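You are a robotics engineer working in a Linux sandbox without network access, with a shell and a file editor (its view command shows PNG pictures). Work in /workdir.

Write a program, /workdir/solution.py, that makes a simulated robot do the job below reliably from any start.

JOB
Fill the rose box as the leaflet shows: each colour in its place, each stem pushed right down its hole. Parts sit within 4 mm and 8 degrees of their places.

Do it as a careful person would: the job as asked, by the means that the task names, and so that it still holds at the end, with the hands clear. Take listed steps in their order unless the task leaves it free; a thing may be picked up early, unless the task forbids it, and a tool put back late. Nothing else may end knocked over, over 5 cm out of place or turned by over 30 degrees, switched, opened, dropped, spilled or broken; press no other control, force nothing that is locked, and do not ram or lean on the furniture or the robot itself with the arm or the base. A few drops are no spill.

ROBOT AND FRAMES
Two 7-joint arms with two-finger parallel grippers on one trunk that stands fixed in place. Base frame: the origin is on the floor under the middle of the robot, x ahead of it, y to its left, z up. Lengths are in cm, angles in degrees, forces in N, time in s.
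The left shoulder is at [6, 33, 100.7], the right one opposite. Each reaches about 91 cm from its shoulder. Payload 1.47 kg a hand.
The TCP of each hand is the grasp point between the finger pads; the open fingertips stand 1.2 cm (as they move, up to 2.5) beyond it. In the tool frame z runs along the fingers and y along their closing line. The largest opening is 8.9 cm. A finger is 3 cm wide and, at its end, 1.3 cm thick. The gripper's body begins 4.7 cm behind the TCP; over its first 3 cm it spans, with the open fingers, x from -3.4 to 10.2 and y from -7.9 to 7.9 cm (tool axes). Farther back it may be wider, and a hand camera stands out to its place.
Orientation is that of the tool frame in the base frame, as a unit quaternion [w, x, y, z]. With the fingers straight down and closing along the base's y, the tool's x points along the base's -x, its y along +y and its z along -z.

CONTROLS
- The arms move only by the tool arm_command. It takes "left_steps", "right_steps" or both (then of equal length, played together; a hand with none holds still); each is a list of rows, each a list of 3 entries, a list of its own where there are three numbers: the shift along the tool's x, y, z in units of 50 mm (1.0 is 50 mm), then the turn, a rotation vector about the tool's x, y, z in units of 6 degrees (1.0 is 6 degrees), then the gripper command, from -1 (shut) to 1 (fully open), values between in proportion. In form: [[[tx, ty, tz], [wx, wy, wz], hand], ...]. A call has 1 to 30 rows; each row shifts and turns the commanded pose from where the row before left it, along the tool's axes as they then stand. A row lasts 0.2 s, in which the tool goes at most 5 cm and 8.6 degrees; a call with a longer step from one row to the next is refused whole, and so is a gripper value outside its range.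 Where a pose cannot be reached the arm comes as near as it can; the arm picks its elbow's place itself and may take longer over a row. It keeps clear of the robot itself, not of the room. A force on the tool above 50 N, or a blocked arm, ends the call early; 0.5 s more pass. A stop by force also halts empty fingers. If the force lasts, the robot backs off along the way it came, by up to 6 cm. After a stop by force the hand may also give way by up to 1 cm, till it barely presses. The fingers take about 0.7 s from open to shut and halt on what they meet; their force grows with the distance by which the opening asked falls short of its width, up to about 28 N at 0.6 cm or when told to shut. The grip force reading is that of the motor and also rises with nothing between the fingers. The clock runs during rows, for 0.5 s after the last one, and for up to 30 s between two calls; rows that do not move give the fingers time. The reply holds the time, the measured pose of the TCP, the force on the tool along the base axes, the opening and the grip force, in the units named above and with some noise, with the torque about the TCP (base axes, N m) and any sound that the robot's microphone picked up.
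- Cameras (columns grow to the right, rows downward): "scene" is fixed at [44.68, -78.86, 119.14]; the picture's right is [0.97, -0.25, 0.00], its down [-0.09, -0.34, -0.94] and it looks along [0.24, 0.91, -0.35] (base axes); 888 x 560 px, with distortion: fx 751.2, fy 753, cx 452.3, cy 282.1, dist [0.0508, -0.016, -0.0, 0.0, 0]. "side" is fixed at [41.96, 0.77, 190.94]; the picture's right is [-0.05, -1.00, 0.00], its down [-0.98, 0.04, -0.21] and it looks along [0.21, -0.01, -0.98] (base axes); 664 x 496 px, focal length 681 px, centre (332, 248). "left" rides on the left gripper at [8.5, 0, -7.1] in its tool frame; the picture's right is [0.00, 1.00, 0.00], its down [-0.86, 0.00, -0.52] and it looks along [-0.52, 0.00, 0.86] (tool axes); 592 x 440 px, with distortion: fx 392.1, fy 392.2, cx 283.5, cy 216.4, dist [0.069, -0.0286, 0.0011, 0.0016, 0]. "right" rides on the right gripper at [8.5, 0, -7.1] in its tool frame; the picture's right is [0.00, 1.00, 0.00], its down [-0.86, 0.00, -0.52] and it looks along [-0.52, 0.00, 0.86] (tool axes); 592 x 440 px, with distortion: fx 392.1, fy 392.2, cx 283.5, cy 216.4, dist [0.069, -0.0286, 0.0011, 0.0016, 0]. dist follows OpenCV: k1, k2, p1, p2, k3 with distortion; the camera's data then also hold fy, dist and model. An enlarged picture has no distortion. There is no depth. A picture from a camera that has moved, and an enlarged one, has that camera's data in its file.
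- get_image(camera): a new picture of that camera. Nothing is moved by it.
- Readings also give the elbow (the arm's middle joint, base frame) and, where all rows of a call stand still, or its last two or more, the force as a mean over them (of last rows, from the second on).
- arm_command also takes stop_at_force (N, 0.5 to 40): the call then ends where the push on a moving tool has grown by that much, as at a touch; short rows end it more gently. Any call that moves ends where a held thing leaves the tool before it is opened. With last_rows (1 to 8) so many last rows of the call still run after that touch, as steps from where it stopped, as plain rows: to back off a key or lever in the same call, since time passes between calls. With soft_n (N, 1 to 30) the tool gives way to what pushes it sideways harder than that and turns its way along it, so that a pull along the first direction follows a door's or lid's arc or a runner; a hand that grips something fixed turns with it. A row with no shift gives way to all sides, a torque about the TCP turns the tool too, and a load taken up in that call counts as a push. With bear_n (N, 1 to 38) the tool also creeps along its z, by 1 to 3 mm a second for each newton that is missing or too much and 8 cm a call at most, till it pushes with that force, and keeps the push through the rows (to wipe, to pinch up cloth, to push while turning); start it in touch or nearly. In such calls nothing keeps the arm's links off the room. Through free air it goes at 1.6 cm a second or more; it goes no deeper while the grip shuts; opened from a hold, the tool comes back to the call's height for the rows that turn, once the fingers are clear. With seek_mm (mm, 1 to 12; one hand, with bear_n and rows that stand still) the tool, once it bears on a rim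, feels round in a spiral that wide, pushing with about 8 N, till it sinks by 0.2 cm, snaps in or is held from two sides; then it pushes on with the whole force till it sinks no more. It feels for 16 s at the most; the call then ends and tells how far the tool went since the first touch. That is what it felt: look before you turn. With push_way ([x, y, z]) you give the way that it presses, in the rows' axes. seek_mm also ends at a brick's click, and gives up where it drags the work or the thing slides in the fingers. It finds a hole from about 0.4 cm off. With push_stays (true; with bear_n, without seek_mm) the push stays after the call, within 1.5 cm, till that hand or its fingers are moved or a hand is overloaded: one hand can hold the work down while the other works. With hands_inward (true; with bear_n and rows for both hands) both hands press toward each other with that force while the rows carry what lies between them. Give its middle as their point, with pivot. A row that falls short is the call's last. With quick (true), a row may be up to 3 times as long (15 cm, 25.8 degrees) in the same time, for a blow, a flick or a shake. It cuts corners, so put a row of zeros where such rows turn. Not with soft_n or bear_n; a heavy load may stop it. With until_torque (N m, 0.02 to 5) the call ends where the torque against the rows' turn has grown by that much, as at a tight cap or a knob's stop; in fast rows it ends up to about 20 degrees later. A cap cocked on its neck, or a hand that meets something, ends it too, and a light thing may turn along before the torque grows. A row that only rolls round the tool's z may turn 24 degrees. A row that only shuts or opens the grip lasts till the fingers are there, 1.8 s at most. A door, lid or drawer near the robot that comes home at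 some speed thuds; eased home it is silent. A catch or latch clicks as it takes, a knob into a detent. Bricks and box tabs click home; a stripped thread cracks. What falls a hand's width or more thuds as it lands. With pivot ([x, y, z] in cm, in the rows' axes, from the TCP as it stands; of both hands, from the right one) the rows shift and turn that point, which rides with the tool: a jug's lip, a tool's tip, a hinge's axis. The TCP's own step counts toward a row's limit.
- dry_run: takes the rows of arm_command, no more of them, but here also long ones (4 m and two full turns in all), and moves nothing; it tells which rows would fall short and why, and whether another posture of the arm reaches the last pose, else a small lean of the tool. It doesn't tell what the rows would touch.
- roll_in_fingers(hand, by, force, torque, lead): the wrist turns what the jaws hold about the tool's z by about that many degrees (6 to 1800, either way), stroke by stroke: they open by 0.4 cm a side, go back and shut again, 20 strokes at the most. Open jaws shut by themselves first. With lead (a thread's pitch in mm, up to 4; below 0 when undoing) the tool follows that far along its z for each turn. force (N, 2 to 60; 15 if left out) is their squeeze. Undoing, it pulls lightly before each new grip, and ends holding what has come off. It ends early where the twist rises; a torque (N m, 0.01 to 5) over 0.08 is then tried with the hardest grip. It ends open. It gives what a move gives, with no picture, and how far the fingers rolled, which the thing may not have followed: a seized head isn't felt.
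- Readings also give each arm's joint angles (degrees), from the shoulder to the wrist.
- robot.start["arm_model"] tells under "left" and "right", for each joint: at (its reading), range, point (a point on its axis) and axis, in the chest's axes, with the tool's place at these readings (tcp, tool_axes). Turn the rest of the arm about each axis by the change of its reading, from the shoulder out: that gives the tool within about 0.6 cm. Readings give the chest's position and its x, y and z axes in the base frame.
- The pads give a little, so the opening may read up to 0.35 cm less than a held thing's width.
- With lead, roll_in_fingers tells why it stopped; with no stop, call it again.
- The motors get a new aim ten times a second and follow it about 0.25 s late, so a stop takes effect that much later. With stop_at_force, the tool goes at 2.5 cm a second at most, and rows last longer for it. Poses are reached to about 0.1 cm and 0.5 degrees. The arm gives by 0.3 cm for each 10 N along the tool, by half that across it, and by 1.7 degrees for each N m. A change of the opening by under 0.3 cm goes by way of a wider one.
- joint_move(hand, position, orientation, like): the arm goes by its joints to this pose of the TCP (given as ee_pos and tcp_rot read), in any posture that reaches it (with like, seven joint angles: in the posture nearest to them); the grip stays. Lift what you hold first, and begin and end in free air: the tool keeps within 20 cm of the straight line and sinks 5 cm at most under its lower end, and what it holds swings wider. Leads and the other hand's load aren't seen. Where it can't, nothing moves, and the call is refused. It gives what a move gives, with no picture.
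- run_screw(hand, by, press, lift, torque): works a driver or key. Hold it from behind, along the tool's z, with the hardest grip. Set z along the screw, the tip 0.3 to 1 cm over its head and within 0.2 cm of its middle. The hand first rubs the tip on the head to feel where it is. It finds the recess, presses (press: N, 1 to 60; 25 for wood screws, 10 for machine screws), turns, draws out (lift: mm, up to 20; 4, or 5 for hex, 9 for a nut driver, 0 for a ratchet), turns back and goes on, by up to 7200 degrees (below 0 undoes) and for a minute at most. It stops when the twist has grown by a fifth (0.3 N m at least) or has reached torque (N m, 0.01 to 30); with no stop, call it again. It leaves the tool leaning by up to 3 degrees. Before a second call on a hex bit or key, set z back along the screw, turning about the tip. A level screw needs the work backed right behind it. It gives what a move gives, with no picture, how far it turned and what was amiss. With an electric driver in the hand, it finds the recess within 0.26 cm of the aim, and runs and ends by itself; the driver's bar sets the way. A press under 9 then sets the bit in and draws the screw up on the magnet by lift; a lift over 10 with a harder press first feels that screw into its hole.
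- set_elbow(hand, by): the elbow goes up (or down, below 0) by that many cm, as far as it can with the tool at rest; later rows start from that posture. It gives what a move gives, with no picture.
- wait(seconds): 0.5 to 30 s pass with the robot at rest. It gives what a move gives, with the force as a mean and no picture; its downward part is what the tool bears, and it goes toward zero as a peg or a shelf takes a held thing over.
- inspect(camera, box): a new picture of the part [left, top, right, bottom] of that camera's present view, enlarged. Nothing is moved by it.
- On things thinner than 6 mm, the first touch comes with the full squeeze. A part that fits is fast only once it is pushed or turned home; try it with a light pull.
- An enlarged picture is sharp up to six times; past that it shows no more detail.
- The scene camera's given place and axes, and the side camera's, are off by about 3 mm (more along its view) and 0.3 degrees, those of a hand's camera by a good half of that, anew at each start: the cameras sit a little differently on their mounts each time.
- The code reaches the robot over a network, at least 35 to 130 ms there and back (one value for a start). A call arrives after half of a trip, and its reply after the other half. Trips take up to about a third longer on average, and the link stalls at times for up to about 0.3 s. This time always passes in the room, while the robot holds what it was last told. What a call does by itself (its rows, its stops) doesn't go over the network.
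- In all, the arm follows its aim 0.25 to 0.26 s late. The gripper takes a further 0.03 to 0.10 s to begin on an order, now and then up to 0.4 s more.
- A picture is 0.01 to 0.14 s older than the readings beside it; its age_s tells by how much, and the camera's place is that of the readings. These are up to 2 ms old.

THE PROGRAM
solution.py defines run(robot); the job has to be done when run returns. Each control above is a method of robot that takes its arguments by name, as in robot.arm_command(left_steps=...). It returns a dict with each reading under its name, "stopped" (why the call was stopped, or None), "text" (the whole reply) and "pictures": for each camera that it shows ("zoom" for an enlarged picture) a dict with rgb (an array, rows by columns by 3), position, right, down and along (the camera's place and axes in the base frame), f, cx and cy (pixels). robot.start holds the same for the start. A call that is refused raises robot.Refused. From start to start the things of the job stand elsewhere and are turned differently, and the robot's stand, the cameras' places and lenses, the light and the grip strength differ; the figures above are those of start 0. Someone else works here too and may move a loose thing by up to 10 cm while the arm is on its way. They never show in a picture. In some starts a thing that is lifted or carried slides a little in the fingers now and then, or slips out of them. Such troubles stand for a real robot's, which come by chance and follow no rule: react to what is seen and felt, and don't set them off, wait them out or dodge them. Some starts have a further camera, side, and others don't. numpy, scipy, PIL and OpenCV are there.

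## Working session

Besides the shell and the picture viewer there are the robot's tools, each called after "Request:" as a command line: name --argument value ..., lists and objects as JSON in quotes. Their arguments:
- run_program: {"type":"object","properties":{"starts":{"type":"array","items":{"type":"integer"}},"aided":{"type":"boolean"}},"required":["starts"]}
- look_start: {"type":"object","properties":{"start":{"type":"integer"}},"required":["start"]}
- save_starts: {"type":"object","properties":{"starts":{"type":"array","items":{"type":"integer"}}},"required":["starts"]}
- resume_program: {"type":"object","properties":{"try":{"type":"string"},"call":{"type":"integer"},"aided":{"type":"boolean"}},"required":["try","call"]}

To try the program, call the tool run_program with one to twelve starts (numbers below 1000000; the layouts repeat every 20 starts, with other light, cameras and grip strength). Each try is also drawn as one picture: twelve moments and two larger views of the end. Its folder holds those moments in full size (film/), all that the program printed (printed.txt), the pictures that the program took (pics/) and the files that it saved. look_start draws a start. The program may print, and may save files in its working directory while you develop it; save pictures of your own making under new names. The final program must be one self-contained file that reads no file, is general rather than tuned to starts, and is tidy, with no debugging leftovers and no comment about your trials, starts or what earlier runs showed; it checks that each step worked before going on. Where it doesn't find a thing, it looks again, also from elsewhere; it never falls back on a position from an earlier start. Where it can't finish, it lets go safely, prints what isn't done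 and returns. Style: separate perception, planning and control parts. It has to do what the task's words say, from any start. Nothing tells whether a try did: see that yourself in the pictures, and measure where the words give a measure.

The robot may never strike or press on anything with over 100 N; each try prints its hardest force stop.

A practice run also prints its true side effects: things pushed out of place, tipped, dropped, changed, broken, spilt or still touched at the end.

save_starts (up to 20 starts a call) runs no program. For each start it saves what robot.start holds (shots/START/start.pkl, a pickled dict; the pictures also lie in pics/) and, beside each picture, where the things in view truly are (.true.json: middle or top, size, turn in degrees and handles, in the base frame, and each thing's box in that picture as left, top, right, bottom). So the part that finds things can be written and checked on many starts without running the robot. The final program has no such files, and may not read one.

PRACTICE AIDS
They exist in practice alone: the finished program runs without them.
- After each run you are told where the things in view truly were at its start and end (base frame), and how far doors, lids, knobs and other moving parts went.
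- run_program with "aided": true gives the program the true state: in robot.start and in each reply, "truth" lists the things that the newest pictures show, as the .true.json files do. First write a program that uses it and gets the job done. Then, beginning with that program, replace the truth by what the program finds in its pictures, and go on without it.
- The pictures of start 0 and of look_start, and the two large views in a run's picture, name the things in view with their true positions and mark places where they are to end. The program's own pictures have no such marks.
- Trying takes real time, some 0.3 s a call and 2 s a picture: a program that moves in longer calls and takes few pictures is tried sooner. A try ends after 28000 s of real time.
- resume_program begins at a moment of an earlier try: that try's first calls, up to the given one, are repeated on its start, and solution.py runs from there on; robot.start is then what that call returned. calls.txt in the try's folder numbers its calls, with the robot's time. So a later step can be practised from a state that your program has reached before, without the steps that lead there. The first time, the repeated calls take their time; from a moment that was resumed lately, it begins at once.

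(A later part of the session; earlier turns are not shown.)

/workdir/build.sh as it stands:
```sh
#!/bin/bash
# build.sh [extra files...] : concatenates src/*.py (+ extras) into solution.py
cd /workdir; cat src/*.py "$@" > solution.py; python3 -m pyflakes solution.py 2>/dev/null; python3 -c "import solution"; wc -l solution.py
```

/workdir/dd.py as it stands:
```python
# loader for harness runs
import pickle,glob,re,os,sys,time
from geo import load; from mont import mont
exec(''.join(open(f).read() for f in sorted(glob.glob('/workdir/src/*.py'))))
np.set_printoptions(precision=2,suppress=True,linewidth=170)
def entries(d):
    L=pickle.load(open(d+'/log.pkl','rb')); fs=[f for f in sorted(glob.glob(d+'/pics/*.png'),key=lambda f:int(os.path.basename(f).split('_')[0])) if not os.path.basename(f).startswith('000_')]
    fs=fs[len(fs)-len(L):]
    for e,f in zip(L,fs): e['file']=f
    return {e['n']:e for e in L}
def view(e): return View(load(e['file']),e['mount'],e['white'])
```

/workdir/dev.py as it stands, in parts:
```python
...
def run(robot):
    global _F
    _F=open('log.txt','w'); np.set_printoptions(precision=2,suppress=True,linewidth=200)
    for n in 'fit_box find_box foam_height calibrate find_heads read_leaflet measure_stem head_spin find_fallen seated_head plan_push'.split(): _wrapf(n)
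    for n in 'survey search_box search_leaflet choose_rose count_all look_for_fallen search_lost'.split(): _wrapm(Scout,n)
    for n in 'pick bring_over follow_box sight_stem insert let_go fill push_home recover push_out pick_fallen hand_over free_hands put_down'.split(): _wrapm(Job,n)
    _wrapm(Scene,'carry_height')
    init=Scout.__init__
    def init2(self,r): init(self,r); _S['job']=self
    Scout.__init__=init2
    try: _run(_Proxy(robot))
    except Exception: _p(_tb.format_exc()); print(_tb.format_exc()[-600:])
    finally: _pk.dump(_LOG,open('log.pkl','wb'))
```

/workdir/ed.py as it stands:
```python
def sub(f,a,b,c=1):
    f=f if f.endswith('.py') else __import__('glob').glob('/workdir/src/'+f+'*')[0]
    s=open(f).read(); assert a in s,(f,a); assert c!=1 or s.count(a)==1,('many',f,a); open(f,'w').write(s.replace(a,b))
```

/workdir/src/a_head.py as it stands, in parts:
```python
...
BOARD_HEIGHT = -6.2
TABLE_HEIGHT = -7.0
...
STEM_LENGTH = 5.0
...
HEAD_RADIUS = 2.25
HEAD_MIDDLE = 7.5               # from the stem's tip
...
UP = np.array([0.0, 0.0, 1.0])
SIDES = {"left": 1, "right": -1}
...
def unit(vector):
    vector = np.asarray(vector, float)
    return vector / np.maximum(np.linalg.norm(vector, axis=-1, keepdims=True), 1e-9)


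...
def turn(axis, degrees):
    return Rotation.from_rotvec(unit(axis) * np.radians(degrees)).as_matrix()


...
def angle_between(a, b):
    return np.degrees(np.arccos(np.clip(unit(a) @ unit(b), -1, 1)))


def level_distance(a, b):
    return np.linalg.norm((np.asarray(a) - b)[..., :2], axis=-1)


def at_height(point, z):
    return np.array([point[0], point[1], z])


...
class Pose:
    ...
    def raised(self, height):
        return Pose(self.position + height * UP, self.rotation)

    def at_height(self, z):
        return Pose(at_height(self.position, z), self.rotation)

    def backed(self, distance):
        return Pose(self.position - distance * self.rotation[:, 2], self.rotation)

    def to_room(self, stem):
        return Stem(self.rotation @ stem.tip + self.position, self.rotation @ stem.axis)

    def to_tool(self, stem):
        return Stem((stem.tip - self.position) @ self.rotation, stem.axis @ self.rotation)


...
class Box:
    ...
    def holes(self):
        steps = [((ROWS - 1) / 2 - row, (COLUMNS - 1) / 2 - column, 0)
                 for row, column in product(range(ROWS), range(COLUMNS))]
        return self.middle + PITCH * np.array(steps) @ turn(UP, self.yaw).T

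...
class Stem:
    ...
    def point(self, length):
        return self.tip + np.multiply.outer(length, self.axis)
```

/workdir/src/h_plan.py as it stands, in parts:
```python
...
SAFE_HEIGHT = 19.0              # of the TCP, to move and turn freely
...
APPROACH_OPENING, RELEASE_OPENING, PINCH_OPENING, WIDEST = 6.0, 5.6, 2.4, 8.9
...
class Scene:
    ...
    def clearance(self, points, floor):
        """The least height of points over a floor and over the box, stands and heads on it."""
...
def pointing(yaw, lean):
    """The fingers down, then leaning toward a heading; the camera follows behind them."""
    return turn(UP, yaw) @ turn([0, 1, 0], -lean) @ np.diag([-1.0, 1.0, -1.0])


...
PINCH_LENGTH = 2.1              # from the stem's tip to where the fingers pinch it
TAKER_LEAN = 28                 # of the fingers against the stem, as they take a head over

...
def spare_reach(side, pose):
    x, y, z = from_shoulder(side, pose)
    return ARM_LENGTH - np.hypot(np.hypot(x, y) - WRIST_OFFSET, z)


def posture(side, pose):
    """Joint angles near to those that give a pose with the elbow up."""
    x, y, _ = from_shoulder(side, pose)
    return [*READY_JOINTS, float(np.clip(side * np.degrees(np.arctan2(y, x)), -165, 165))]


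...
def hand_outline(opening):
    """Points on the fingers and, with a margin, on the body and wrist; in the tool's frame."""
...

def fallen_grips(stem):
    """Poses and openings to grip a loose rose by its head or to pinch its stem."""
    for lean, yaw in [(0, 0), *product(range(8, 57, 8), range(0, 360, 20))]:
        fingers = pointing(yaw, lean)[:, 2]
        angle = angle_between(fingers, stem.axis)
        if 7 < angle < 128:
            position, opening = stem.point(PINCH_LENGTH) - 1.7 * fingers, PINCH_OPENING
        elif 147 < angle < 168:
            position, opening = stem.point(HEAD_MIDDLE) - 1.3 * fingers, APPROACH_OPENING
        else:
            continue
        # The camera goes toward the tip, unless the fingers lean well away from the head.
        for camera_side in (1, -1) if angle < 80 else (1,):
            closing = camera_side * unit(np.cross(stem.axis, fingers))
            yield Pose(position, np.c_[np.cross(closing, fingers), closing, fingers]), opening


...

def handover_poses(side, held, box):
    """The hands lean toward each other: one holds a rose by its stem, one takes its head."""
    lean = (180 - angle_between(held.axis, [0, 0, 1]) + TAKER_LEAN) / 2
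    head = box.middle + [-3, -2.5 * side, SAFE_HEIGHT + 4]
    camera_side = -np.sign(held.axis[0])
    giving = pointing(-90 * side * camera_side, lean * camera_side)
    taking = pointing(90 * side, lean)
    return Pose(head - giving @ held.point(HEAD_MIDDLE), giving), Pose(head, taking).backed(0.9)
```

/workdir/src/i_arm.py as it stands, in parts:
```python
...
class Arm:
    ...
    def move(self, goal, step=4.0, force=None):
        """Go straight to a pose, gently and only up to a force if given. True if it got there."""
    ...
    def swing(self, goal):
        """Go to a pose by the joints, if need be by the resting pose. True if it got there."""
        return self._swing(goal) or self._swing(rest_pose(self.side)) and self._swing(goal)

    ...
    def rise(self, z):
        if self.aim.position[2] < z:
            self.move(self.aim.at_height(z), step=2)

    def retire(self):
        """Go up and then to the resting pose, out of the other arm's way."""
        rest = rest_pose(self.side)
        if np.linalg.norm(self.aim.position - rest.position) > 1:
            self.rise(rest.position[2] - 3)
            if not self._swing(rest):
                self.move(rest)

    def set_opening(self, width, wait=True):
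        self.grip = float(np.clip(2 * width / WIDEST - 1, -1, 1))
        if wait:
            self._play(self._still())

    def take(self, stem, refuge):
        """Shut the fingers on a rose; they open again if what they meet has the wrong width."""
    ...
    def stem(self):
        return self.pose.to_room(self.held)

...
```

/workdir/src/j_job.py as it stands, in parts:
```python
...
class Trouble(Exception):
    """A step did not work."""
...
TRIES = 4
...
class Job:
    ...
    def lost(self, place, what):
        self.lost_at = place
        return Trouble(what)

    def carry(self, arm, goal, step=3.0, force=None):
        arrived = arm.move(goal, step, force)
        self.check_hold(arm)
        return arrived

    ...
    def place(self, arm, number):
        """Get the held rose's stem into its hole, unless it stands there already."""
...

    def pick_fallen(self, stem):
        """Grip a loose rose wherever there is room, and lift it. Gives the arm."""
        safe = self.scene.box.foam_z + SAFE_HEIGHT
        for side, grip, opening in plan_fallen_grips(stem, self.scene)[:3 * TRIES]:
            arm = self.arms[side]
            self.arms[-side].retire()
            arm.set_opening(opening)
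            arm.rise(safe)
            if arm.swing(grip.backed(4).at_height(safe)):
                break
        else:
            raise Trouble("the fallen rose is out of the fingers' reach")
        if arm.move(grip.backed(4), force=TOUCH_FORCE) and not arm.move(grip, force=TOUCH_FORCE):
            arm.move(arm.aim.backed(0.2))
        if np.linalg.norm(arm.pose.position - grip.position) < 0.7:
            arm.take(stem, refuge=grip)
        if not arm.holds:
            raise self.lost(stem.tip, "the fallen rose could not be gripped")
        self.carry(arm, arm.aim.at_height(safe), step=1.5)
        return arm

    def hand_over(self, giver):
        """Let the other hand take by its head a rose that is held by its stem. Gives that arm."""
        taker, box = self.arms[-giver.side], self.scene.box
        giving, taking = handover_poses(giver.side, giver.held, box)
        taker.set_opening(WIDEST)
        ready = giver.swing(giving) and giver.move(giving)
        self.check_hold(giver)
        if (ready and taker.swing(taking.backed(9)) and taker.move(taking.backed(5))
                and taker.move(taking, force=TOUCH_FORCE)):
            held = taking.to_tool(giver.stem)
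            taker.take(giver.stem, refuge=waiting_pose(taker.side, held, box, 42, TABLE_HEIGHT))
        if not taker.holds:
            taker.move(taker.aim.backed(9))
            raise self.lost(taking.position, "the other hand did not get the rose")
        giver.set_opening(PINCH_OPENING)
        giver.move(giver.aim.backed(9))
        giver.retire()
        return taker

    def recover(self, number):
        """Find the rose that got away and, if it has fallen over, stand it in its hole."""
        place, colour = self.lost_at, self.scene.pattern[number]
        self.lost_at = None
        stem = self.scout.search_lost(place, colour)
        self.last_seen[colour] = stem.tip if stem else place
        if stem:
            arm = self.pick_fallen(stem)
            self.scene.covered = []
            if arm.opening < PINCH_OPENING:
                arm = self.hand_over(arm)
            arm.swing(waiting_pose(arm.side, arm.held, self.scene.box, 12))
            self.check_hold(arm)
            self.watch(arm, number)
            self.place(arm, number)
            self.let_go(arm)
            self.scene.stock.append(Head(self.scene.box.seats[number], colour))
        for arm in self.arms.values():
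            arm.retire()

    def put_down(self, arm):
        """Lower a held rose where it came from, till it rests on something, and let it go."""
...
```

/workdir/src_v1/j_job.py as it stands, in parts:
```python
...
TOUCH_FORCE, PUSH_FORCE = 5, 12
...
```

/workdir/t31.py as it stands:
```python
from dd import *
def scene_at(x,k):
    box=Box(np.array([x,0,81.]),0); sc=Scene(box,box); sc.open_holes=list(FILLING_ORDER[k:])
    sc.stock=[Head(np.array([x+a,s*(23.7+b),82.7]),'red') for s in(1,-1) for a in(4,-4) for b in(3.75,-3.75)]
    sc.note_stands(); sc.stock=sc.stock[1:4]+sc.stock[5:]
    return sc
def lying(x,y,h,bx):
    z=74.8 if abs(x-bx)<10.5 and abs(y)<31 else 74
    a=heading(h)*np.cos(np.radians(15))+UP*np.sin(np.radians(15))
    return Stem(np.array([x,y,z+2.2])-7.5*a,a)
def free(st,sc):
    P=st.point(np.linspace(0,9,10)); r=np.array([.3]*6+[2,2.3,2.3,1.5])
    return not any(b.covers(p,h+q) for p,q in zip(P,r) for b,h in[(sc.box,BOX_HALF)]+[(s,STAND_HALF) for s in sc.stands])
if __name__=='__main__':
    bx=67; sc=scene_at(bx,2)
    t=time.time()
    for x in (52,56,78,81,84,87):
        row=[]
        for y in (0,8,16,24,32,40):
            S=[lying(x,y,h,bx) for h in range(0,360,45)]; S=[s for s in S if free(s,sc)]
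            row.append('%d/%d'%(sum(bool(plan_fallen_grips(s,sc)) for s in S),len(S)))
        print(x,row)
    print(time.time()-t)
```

```bash
cd /workdir && cat > t32.py <<'E'
from t31 import *
def grips(stem,kind):
    for lean, yaw in [(0, 0), *product(range(8, 65, 8), range(0, 360, 15))]:
        fingers = pointing(yaw, lean)[:, 2]
        angle = angle_between(fingers, stem.axis)
        c=unit(np.cross(stem.axis, fingers))
        if kind=='head':
            if not 40<angle<168: continue
            for cs in(1,-1):
                closing=cs*c; R=np.c_[np.cross(closing, fingers), closing, fingers]
                if abs(closing[2])<.45: yield Pose(stem.point(HEAD_MIDDLE)-1.7*fingers,R),6.0
            continue
        if not 7<angle<128: continue
        for cs in (1,-1) if angle<80 else (1,):
            closing=cs*c; R=np.c_[np.cross(closing, fingers), closing, fingers]
            for L,back in ([(2.1,1.7)] if kind=='old' else [(2.1,1.7),(3.0,2.0)]):
                p=stem.point(L)-back*fingers
                if kind!='old' and L>2.5: p=p+0.7*R[:,0]*np.sign(R[2,0])
                yield Pose(p,R),2.4
def ok(stem,sc,kind,safe):
    z=81; floor=np.clip(stem.point(HEAD_MIDDLE)[2]-HEAD_RADIUS,z+TABLE_HEIGHT,z+BOARD_HEIGHT)
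    for g,o in grips(stem,kind):
        r=max(min(spare_reach(s,g),spare_reach(s,g.at_height(100)) if safe else 9) for s in(1,-1))
        if r<.5: continue
        out=hand_outline(o)@g.rotation.T
        if sc.clearance(np.concatenate([out+g.backed(w).position for w in((0,2,4) if safe else (0,2,4,6,8))]),floor)>-.2: return True
    return False
for bx,k in((66,2),):
  sc=scene_at(bx,k)
  for kind,safe in(('old',0),('new',0),('head',0)):
    print(kind,safe,bx)
    for x in (52,56,78,81,84,87):
        row=[]
        for y in (0,8,16,24,40):
            S=[lying(x,y,h,bx) for h in range(0,360,45)]; S=[s for s in S if free(s,sc)]
            row.append('%d/%d'%(sum(ok(s,sc,kind,safe) for s in S),len(S)))
        print(x,row)
E
time python3 t32.py
```

```text
old 0 66
52 ['3/7', '3/7', '3/8', '3/8', '6/8']
56 ['3/5', '3/5', '3/6', '3/5', '6/8']
78 ['0/5', '0/5', '0/7', '1/7', '5/8']
81 ['0/8', '0/8', '0/8', '1/8', '3/8']
84 ['0/8', '0/8', '0/8', '0/8', '2/8']
87 ['0/8', '0/8', '0/8', '0/8', '0/8']
new 0 66
52 ['7/7', '7/7', '6/8', '6/8', '8/8']
56 ['3/5', '3/5', '3/6', '4/5', '8/8']
78 ['0/5', '2/5', '2/7', '4/7', '8/8']
81 ['0/8', '0/8', '0/8', '4/8', '8/8']
84 ['0/8', '0/8', '0/8', '1/8', '6/8']
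87 ['1/8', '1/8', '3/8', '2/8', '3/8']
head 0 66
52 ['7/7', '7/7', '8/8', '8/8', '8/8']
56 ['1/5', '1/5', '5/6', '2/5', '8/8']
78 ['0/5', '1/5', '2/7', '3/7', '8/8']
81 ['2/8', '3/8', '6/8', '8/8', '8/8']
84 ['1/8', '4/8', '7/8', '8/8', '8/8']
87 ['0/8', '4/8', '4/8', '6/8', '6/8']
real	1m44.725s
user	1m44.729s
sys	0m0.113s
```

```bash
cd /workdir && cat > t33.py <<'E'
from t31 import *
def grips(stem):
    for yaw, lean in product(range(0,360,15), range(-48,49,6)):
        R=pointing(yaw,lean)
        if abs(R[:,1]@stem.axis)<.7: yield Pose(stem.point(HEAD_MIDDLE)-1.7*R[:,2],R),6.0
def ok(stem,sc):
    z=81; floor=np.clip(stem.point(HEAD_MIDDLE)[2]-HEAD_RADIUS,z+TABLE_HEIGHT,z+BOARD_HEIGHT)
    for g,o in grips(stem):
        r=max(spare_reach(s,g) for s in(1,-1))
        if r<.5: continue
        out=hand_outline(o)@g.rotation.T
        if sc.clearance(np.concatenate([out+g.backed(w).position for w in(0,2,4,6,8)]),floor)>-.2: return True
    return False
for bx,k in((66,2),(69.5,2)):
    sc=scene_at(bx,k); print(bx)
    for x in (52,56,78,81,84,87):
        row=[]
        for y in (0,8,16,24,40):
            S=[lying(x,y,h,bx) for h in range(0,360,45)]; S=[s for s in S if free(s,sc)]
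            row.append('%d/%d'%(sum(ok(s,sc) for s in S),len(S)))
        print(x,row)
E
time python3 t33.py
```

```text
66
52 ['7/7', '7/7', '8/8', '8/8', '8/8']
56 ['3/5', '3/5', '4/6', '3/5', '8/8']
78 ['0/5', '3/5', '5/7', '5/7', '8/8']
81 ['6/8', '6/8', '8/8', '8/8', '8/8']
84 ['6/8', '8/8', '8/8', '8/8', '8/8']
87 ['4/8', '8/8', '8/8', '8/8', '8/8']
69.5
52 ['8/8', '8/8', '8/8', '8/8', '8/8']
56 ['7/7', '7/7', '8/8', '8/8', '8/8']
78 ['0/0', '0/0', '0/2', '0/4', '8/8']
81 ['0/5', '0/5', '0/7', '5/7', '8/8']
84 ['0/7', '0/7', '6/8', '6/8', '8/8']
87 ['0/8', '0/8', '8/8', '8/8', '8/8']
real	0m24.649s
user	0m24.698s
sys	0m0.098s
```

```bash
cd /workdir && python3 - <<'E'
from ed import sub
s=open('src/h_plan.py').read()
a=s.index('def fallen_grips(stem):'); b=s.index('def handover_poses')
new='''def setting_grips(stem):
    """Poses and openings that take a loose rose from the top of its head, or pinch its stem."""
    for lean, yaw in [(0, 0), *product(range(8, 57, 8), range(0, 360, 20))]:
        fingers = pointing(yaw, lean)[:, 2]
        angle = angle_between(fingers, stem.axis)
        if 7 < angle < 128:
            position, opening = stem.point(PINCH_LENGTH) - 1.7 * fingers, PINCH_OPENING
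        elif 147 < angle < 168:
            position, opening = stem.point(HEAD_MIDDLE) - 1.3 * fingers, APPROACH_OPENING
        else:
            continue
        # The camera goes toward the tip, unless the fingers lean well away from the head.
        for camera_side in (1, -1) if angle < 80 else (1,):
            closing = camera_side * unit(np.cross(stem.axis, fingers))
            yield Pose(position, np.c_[np.cross(closing, fingers), closing, fingers]), opening


def crosswise_grips(stem):
    """Poses and openings that take a rose across its head, only to lay it in a better place."""
    for yaw, lean in product(range(0, 360, 15), range(-42, 43, 6)):
        grip = Pose(stem.point(HEAD_MIDDLE), pointing(yaw, lean)).backed(1.6)
        if abs(grip.to_tool(stem).axis[1]) < 0.7 and is_crosswise(grip.to_tool(stem)):
            yield grip, APPROACH_OPENING


def is_crosswise(held):
    return held.point(HEAD_MIDDLE)[2] > 0 > held.tip[2] - 7.5


def overhead(pose, box):
    """Where the way down to a pose begins: above it, and drawn back to spare the arm's reach."""
    lifted = pose.raised(CLEARING_LIFT)
    return lifted.backed(max(box.foam_z + SAFE_HEIGHT - lifted.position[2], 0))


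def hand_merit(side, pose, opening, floor, scene):
    """How roomy and well within reach a pose and the way to it are; None if it won't do."""
    reach = min(spare_reach(side, pose), spare_reach(side, pose.raised(CLEARING_LIFT)))
    if reach < 0.5:
        return None
    near = pose.backed(4).position
    way = [*np.linspace(pose.position, near, 3),
           *np.linspace(near, overhead(pose, scene.box).position, 6)[1:3]]
    outline = hand_outline(opening) @ pose.rotation.T
    room = scene.clearance(np.concatenate([outline + place for place in way]), floor)
    if room < -0.2:
        return None
    return (min(room, 0.7) + min(reach, 6) / 10 - pose.rotation[2, 2]
            - 0.5 * (abs(posture(side, pose)[6]) > 160))


def plan_grips(grips, stem, scene):
    """The sides, poses and openings of those grips that are free and in reach, the best first."""
    z = scene.box.foam_z
    floor = np.clip(stem.point(HEAD_MIDDLE)[2] - HEAD_RADIUS, z + TABLE_HEIGHT, z + BOARD_HEIGHT)
    ranked = []
    for (grip, opening), side in product(grips(stem), SIDES.values()):
        merit = hand_merit(side, grip, opening, floor, scene)
        if merit is not None:
            ranked.append((merit + 0.3 * (opening == APPROACH_OPENING), side, grip, opening))
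    return [choice[1:] for choice in sorted(ranked, key=lambda choice: -choice[0])]


def laying_pose(side, held, rotation, scene):
    """A pose that lays a rose, tilted as it is, on the foam with its stem free; or None."""
    ranked = []
    for number, yaw in product(scene.open_holes, range(0, 360, 15)):
        turned = turn(UP, yaw) @ rotation
        head = scene.box.holes[number] + HEAD_RADIUS * UP
        pose = Pose(head - turned @ held.point(HEAD_MIDDLE), turned)
        merit = hand_merit(side, pose, RELEASE_OPENING, -np.inf, scene)
        stem = pose.to_room(held).point(np.arange(STEM_LENGTH + 1))
        space = min((level_distance(stem, other).min() for other in scene.heads), default=np.inf)
        if merit is not None and space > HEAD_RADIUS + 0.5:
            ranked.append((merit + min(space, 8) / 4, pose))
    return max(ranked, key=lambda choice: choice[0])[1] if ranked else None


'''
new=new.replace('''        if abs(grip.to_tool(stem).axis[1]) < 0.7 and is_crosswise(grip.to_tool(stem)):
''','''        _, along_closing, along_fingers = stem.axis @ grip.rotation
        if abs(along_closing) < 0.7 and abs(along_fingers) < 0.8:
''').replace('''def is_crosswise(held):
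    return held.point(HEAD_MIDDLE)[2] > 0 > held.tip[2] - 7.5


''','')
open('src/h_plan.py','w').write(s[:a]+new+s[b:])
sub('h_','''TAKER_LEAN = 28 ''','''CLEARING_LIFT = 12.0            # takes a rose from the table to above all others
TAKER_LEAN = 28 ''')
s=open('src/j_job.py').read()
a=s.index('    def pick_fallen'); b=s.index('    def hand_over')
new='''    def pick_fallen(self, stem, grips):
        """Take up a loose rose by one of some grips. Gives the arm; None if none is in reach."""
        box = self.scene.box
        for side, grip, opening in plan_grips(grips, stem, self.scene)[:3 * TRIES]:
            arm = self.arms[side]
            self.arms[-side].retire()
            arm.set_opening(opening)
            arm.rise(box.foam_z + SAFE_HEIGHT)
            if arm.swing(overhead(grip, box)):
                break
        else:
            return None
        if arm.move(grip.backed(4), force=TOUCH_FORCE) and not arm.move(grip, force=TOUCH_FORCE):
            arm.move(arm.aim.backed(0.2))
        if np.linalg.norm(arm.pose.position - grip.position) < 0.7:
            arm.take(stem, refuge=grip)
        if not arm.holds:
            raise self.lost(stem.tip, "the fallen rose could not be gripped")
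        self.carry(arm, grip.raised(CLEARING_LIFT), step=1.5)
        self.carry(arm, overhead(grip, box))
        return arm

    def bring_closer(self, stem):
        """Lay a rose on the foam if it lies where the fingers can't get at its stem."""
        arm = self.pick_fallen(stem, crosswise_grips)
        if not arm:
            raise Trouble("the fallen rose is out of the fingers' reach")
        arm.refuge = laying_pose(arm.side, arm.held, arm.aim.rotation, self.scene) or arm.refuge
        self.put_down(arm)

'''
open('src/j_job.py','w').write(s[:a]+new+s[b:])
sub('j_','''            arm = self.pick_fallen(stem)
            self.scene.covered = []
''','''            arm = self.pick_fallen(stem, setting_grips)
            if not arm:
                self.bring_closer(stem)
                raise Trouble("the fallen rose had to be brought closer first")
            self.scene.covered = []
''')
sub('j_','''        safe = self.scene.box.foam_z + SAFE_HEIGHT
        arm.rise(safe)
        self.arms[-arm.side].retire()
        arm.swing(arm.refuge.at_height(safe))
''','''        arm.rise(self.scene.box.foam_z + SAFE_HEIGHT - 2)
        self.arms[-arm.side].retire()
        if arm.swing(overhead(arm.refuge, self.scene.box)):
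            arm.move(arm.refuge.raised(CLEARING_LIFT))
''')
s=open('dev.py').read().replace('pick_fallen hand_over','pick_fallen bring_closer hand_over').replace('seated_head plan_push','seated_head laying_pose'); open('dev.py','w').write(s)
E
./build.sh; cat > t34.py <<'E'
from t31 import *
for k in(2,7):
  sc=scene_at(66,k); t=time.time()
  for x,y in((52,0),(56,8),(79,-5),(81,7),(84,-3),(84,-24),(82,-57)):
    row=[]
    for h in range(0,360,60):
        s=lying(x,y,h,66)
        if not free(s,sc): continue
        if plan_grips(setting_grips,s,sc): row.append('S'); continue
        g=plan_grips(crosswise_grips,s,sc)
        if not g: row.append('-'); continue
        side,grip,_=g[0]; held=grip.to_tool(s); p=laying_pose(side,held,grip.rotation,sc)
        row.append('c' if not p else 'C+' if plan_grips(setting_grips,p.to_room(held),sc) else 'C-')
    print(k,x,y,row)
  print(time.time()-t)
E
python3 t34.py
```

```text
1572 solution.py
2 52 0 ['S', 'S', 'S', 'S', 'S']
2 56 8 ['S', 'C-', 'S']
2 79 -5 ['-', '-', 'C+', '-', '-']
2 81 7 ['C+', 'C-', 'C+', 'C-', 'C+', 'C-']
2 84 -3 ['C+', 'C+', '-', 'C+', 'C-', '-']
2 84 -24 ['C+', 'C+', 'C-', 'C-', 'S', 'C-']
2 82 -57 ['C+', 'C+', 'S', 'S', 'C-', 'C-']
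20.82533073425293
7 52 0 ['S', 'S', 'S', 'S', 'S']
7 56 8 ['S', 'C+', 'S']
7 79 -5 ['-', '-', 'C-', '-', '-']
7 81 7 ['C+', 'C+', 'c', 'c', 'c', 'C-']
7 84 -3 ['c', 'c', '-', 'c', 'c', '-']
7 84 -24 ['c', 'c', 'c', 'c', 'S', 'c']
7 82 -57 ['c', 'c', 'S', 'S', 'c', 'c']
17.965815782546997
```

```bash
cd /workdir && ls && wc -l src/*.py && cat build.sh && cat src/h_plan.py
```

```text
ba.py
build.sh
cal.pkl
cands.pkl
close.pkl
col.py
data.py
dd.py
dev.py
ed.py
explore1.py
explore2.py
explore3.py
explore4.py
fallen.pkl
geo.py
heads.pkl
lib.py
m.png
mont.py
pics
proto.py
r0.pkl
r1.pkl
rec.sh
runs
shots
solution.py
src
src_v1
src_v2
st.pkl
stands.pkl
start0
stats.py
summ.py
summ2.py
t1.py
t10.py
t11.py
t12.py
t13.py
t14.py
t15.py
t16.py
t17.py
t18.py
t19.py
t2.py
t20.py
t21.py
t22.py
t23.py
t24.py
t25.py
t26.py
t27.py
t28.py
t29.py
t3.py
t30.py
t31.py
t32.py
t33.py
t34.py
t4.py
t5.py
t6.py
t7.py
t8.py
t9.py
v1.py
x1.py
x2.py
x3.py
x4.py
x5.py
x6.py
x7.py
  160 src/a_head.py
  110 src/b_view.py
  131 src/c_box.py
   93 src/d_heads.py
   47 src/e_leaflet.py
   60 src/f_stem.py
   32 src/g_spin.py
   71 src/g_tfallen.py
  292 src/h_plan.py
  136 src/i_arm.py
  440 src/j_job.py
 1572 total
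#!/bin/bash
# build.sh [extra files...] : concatenates src/*.py (+ extras) into solution.py
cd /workdir; cat src/*.py "$@" > solution.py; python3 -m pyflakes solution.py 2>/dev/null; python3 -c "import solution"; wc -l solution.py


# --------------------------------------------------------------------------------------------
# Planning: where to look and how to carry
# --------------------------------------------------------------------------------------------

FILLING_ORDER = (1, 0, 2, 3, 6, 7, 5, 4)    # the far row first, as in the leaflet
HAND_YAW = 47                   # the fingers close diagonally, between the neighbouring heads
HAND_LEAN = 15
GRIP_LENGTH = 9.2               # from the stem's tip to the TCP
VIEW_LIFT = 9.0                 # of the TCP over its grip, to look at a head
SAFE_HEIGHT = 19.0              # of the TCP, to move and turn freely
CARRY_HEIGHT = 6.0              # of a held stem's tip, to pass over heads
HOVER_HEIGHT = 2.0
APPROACH_OPENING, RELEASE_OPENING, PINCH_OPENING, WIDEST = 6.0, 5.6, 2.4, 8.9


@dataclass
class Scene:
    """What is known about the things on the table."""

    box: Box
    first_box: Box              # as it stood between the stands at the start
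    pattern: tuple = ()
    stock: list = field(default_factory=list)       # the heads of the roses that stand ready
    stands: list = field(default_factory=list)      # each as a Box round its middle
    covered: list = field(default_factory=list)     # holes that show neither ring nor rose
    open_holes: list = field(default_factory=lambda: list(FILLING_ORDER))

    def side_of(self, point):
        return 1 if point[1] > self.box.middle[1] else -1

    @property
    def heads(self):
        seated = np.delete(self.box.seats, self.open_holes, axis=0)
        return [*seated, *(head.middle for head in self.stock)]

    def lacks(self, colour):
        """Whether fewer roses of a colour stand ready than the open holes need."""
        needed = sum(self.pattern[number] == colour for number in self.open_holes)
        return sum(head.colour == colour for head in self.stock) < needed

    def off_the_stands(self, point):
        return not any(stand.covers(point, STAND_HALF) for stand in self.stands)

    def note_stands(self):
        """Take the stands to be where the roses stand now."""
        for side in SIDES.values():
            middles = [head.middle for head in self.stock if self.side_of(head.middle) == side]
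            if middles:
                self.stands.append(Box(np.mean(middles, axis=0), self.box.yaw))

    def carry_height(self, start, goal):
        """How high a held stem's tip travels: low, unless a head is or may be in the way."""
        path = np.linspace(start, goal, 50)
        clear = all(level_distance(path, head).min() > HEAD_RADIUS + 1 for head in self.heads)
        all_known = len(self.stock) + 1 >= len(self.open_holes)
        return HOVER_HEIGHT if clear and all_known else CARRY_HEIGHT

    def clearance(self, points, floor):
        """The least height of points over a floor and over the box, stands and heads on it."""
        z = self.box.foam_z
        heights = np.full(points.shape[:-1], floor)
        for stand in self.stands:
            heights[stand.covers(points, STAND_HALF + 0.5)] = z + STAND_HEIGHT
        heights[self.box.covers(points, BOX_HALF + 0.3)] = z + RIM_HEIGHT
        heights[self.box.covers(points, FOAM_HALF - 0.3)] = z
        for head in self.heads:
            under = level_distance(points, head) < HEAD_RADIUS + 0.3
            heights[under] = head[2] + ROSE_LENGTH - HEAD_MIDDLE
        return np.min(points[..., 2] - heights, axis=0)


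def pointing(yaw, lean):
    """The fingers down, then leaning toward a heading; the camera follows behind them."""
    return turn(UP, yaw) @ turn([0, 1, 0], -lean) @ np.diag([-1.0, 1.0, -1.0])


def side_pose(side, origin, x, y, z, yaw=HAND_YAW, lean=HAND_LEAN):
    """A pose given for the left hand, mirrored for the right one."""
    return Pose(origin + np.array([x, side * y, z], float), pointing(-side * yaw, lean))


def rest_pose(side):
    return side_pose(side, 0, 50, 30, 103)


def box_search_poses(side):
    return [side_pose(side, 0, *place) for place in
            [(60, 10, 102), (62, 8, 110, HAND_YAW, 10), (52, 10, 106), (66, 4, 106), (60, 20, 108)]]


def calibration_poses(side, box):
    return [side_pose(side, box.middle, *place) for place in
            [(-3.5, 8, 19, 90, 0), (-7.5, 10, 21), (-1.5, 18, 19, 35, 30)]]


def leaflet_poses(side, box):
    return [side_pose(side, box.middle, *place) for place in
            [(-3, 20, 22, 35, 35), (-8, 14, 22, 35, 40), (-3, 26, 22, 50, 40)]]


def stand_poses(side, box):
    return [side_pose(side, box.middle, *place, lean=5) for place in
            [(-5.5, 26, 21), (-5.5, 28, 28), (-13, 32, 24), (1, 32, 24), (-10, 20, 24)]]


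def half_box_pose(side, box):
    return side_pose(side, box.middle, -1, 7.5, 16, lean=5)


def watch_pose(side, box, number, attempt=0):
    """From here a hand's camera looks at a hole that the other hand works on."""
    aside = max(7, side * (box.holes[number] - box.middle)[1] + 10.2)
    return side_pose(side, box.middle, -13.4 - attempt, aside, 13.5 + attempt, lean=35)


def working_rotation(side, yaw):
    """The hand's orientation at a thing turned by yaw, as far as the wrist follows it."""
    return pointing(-side * np.clip(HAND_YAW - side * yaw, 36, 100), HAND_LEAN)


def grip_pose(side, middle, yaw):
    return Pose(middle + (GRIP_LENGTH - HEAD_MIDDLE) * UP, working_rotation(side, yaw))


def upright_pose(held, rotation, tip):
    """The pose nearest to an orientation in which the held stem stands upright on a point."""
    rotation = turn_between(rotation @ held.axis, UP) @ rotation
    return Pose(tip - rotation @ held.tip, rotation)


def waiting_pose(side, held, box, aside, height=SAFE_HEIGHT - GRIP_LENGTH):
    """Holds a rose upright over the table, some way aside from the box's middle."""
    tip = side_pose(side, box.middle, 0, aside, height)
    return upright_pose(held, tip.rotation, tip.position)


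# --------------------------------------------------------------------------------------------
# Planning: fetching back a fallen rose
# --------------------------------------------------------------------------------------------

SHOULDER = np.array([6.0, 33.0, 100.7])
ARM_LENGTH, WRIST_OFFSET, TOOL_LENGTH = 64.9, 7.6, 24.7
CAMERA_PLACE, CAMERA_AIM = np.array([8.5, 0, -7.1]), np.array([-0.52, 0, 0.86])     # tool's frame
READY_JOINTS = [10, 0, -10, 90, 0, 70]
PINCH_LENGTH = 2.1              # from the stem's tip to where the fingers pinch it
CLEARING_LIFT = 12.0            # takes a rose from the table to above all others
TAKER_LEAN = 28                 # of the fingers against the stem, as they take a head over


def from_shoulder(side, pose):
    """The way from the shoulder to the wrist's last joint, in the tool's axes."""
    return (pose.backed(TOOL_LENGTH).position - SHOULDER * [1, side, 1]) @ pose.rotation


def spare_reach(side, pose):
    x, y, z = from_shoulder(side, pose)
    return ARM_LENGTH - np.hypot(np.hypot(x, y) - WRIST_OFFSET, z)


def posture(side, pose):
    """Joint angles near to those that give a pose with the elbow up."""
    x, y, _ = from_shoulder(side, pose)
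    return [*READY_JOINTS, float(np.clip(side * np.degrees(np.arctan2(y, x)), -165, 165))]


def fallen_guesses(place, box):
    """Where to look for a lost rose: at a place, then all over the table, the nearest first."""
    spots = [[x, side * y] for side in SIDES.values() for x, y in
             [(46, 10), (46, 32), (46, 54), (66, 5), (66, 32), (66, 54), (82, 14), (82, 38)]]
    guesses = [Stem(at_height(spot, box.foam_z + STEM_LENGTH), -UP) for spot in [place, *spots]]
    guesses += [Stem(box.middle + [-2.5, side * (BOX_HALF[1] + GAP / 2), BOARD_HEIGHT + 1.5],
                     heading(box.yaw)) for side in SIDES.values()]
    return sorted(guesses, key=lambda guess: level_distance(guess.tip, place))


def stem_poses(side, stem, scene):
    """Three poses, well apart, that show a stem from its side and past all that stands near."""
    middle = stem.point(STEM_LENGTH / 2)
    ranked = []
    for x, y, yaw, lean in product(range(-16, 7, 2), range(-12, 15, 2), (36, 60), (0, 15)):
        pose = side_pose(side, at_height(middle, scene.box.foam_z), x, y, 15, yaw, lean)
        camera = pose.position + pose.rotation @ CAMERA_PLACE
        sight = middle - camera
        off_centre = angle_between(sight, pose.rotation @ CAMERA_AIM)
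        if off_centre < 20 and spare_reach(side, pose) > 0:
            lines = np.linspace(stem.point(np.arange(0.5, STEM_LENGTH)), camera, 30)[1:]
            in_sight = np.mean(scene.clearance(lines, -np.inf) > 0)
            broadside = min(np.linalg.norm(np.cross(unit(sight), stem.axis)), 0.6)
            merit = in_sight + broadside - (np.linalg.norm(sight) + off_centre) / 100
            ranked.append((merit, sight, pose))
    chosen = []
    for _, sight, pose in sorted(ranked, key=lambda choice: -choice[0]):
        if all(angle_between(sight, other) > 18 for other, _ in chosen):
            chosen.append((sight, pose))
    return [pose for _, pose in chosen[:3]]


def hand_outline(opening):
    """Points on the fingers and, with a margin, on the body and wrist; in the tool's frame."""
    fingers = [(x, side * (opening / 2 + thickness * share), z)
               for z, thickness in [(2.4, 1.3), (0, 1.8), (-2, 3.5)]
               for x, side, share in product((-1.5, 0, 1.5), (-1, 1), (0, 0.5, 1))]
    body = product(np.linspace(-3.4, 10.2, 8), np.linspace(-7.9, 7.9, 9), (-3.9, -8))
    wrist = [(*point, z) for point in 6 * circle(16) for z in (-12, -17, -22)]
    return np.array([*fingers, *body, *wrist])


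def setting_grips(stem):
    """Poses and openings that take a loose rose from the top of its head, or pinch its stem."""
    for lean, yaw in [(0, 0), *product(range(8, 57, 8), range(0, 360, 20))]:
        fingers = pointing(yaw, lean)[:, 2]
        angle = angle_between(fingers, stem.axis)
        if 7 < angle < 128:
            position, opening = stem.point(PINCH_LENGTH) - 1.7 * fingers, PINCH_OPENING
        elif 147 < angle < 168:
            position, opening = stem.point(HEAD_MIDDLE) - 1.3 * fingers, APPROACH_OPENING
        else:
            continue
        # The camera goes toward the tip, unless the fingers lean well away from the head.
        for camera_side in (1, -1) if angle < 80 else (1,):
            closing = camera_side * unit(np.cross(stem.axis, fingers))
            yield Pose(position, np.c_[np.cross(closing, fingers), closing, fingers]), opening


def crosswise_grips(stem):
    """Poses and openings that take a rose across its head, only to lay it in a better place."""
    for yaw, lean in product(range(0, 360, 15), range(-42, 43, 6)):
        grip = Pose(stem.point(HEAD_MIDDLE), pointing(yaw, lean)).backed(1.6)
        _, along_closing, along_fingers = stem.axis @ grip.rotation
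        if abs(along_closing) < 0.7 and abs(along_fingers) < 0.8:
            yield grip, APPROACH_OPENING


def overhead(pose, box):
    """Where the way down to a pose begins: above it, and drawn back to spare the arm's reach."""
    lifted = pose.raised(CLEARING_LIFT)
    return lifted.backed(max(box.foam_z + SAFE_HEIGHT - lifted.position[2], 0))


def hand_merit(side, pose, opening, floor, scene):
    """How roomy and well within reach a pose and the way to it are; None if it won't do."""
    reach = min(spare_reach(side, pose), spare_reach(side, pose.raised(CLEARING_LIFT)))
    if reach < 0.5:
        return None
    near = pose.backed(4).position
    way = [*np.linspace(pose.position, near, 3),
           *np.linspace(near, overhead(pose, scene.box).position, 6)[1:3]]
    outline = hand_outline(opening) @ pose.rotation.T
    room = scene.clearance(np.concatenate([outline + place for place in way]), floor)
    if room < -0.2:
        return None
    return (min(room, 0.7) + min(reach, 6) / 10 - pose.rotation[2, 2]
            - 0.5 * (abs(posture(side, pose)[6]) > 160))


def plan_grips(grips, stem, scene):
    """The sides, poses and openings of those grips that are free and in reach, the best first."""
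    z = scene.box.foam_z
    floor = np.clip(stem.point(HEAD_MIDDLE)[2] - HEAD_RADIUS, z + TABLE_HEIGHT, z + BOARD_HEIGHT)
    ranked = []
    for (grip, opening), side in product(grips(stem), SIDES.values()):
        merit = hand_merit(side, grip, opening, floor, scene)
        if merit is not None:
            ranked.append((merit + 0.3 * (opening == APPROACH_OPENING), side, grip, opening))
    return [choice[1:] for choice in sorted(ranked, key=lambda choice: -choice[0])]


def laying_pose(side, held, rotation, scene):
    """A pose that lays a rose, tilted as it is, on the foam with its stem free; or None."""
    ranked = []
    for number, yaw in product(scene.open_holes, range(0, 360, 15)):
        turned = turn(UP, yaw) @ rotation
        head = scene.box.holes[number] + HEAD_RADIUS * UP
        pose = Pose(head - turned @ held.point(HEAD_MIDDLE), turned)
        merit = hand_merit(side, pose, RELEASE_OPENING, -np.inf, scene)
        stem = pose.to_room(held).point(np.arange(STEM_LENGTH + 1))
        space = min((level_distance(stem, other).min() for other in scene.heads), default=np.inf)
        if merit is not None and space > HEAD_RADIUS + 0.5:
            ranked.append((merit + min(space, 8) / 4, pose))
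    return max(ranked, key=lambda choice: choice[0])[1] if ranked else None


def handover_poses(side, held, box):
    """The hands lean toward each other: one holds a rose by its stem, one takes its head."""
    lean = (180 - angle_between(held.axis, [0, 0, 1]) + TAKER_LEAN) / 2
    head = box.middle + [-3, -2.5 * side, SAFE_HEIGHT + 4]
    camera_side = -np.sign(held.axis[0])
    giving = pointing(-90 * side * camera_side, lean * camera_side)
    taking = pointing(90 * side, lean)
    return Pose(head - giving @ held.point(HEAD_MIDDLE), giving), Pose(head, taking).backed(0.9)
```

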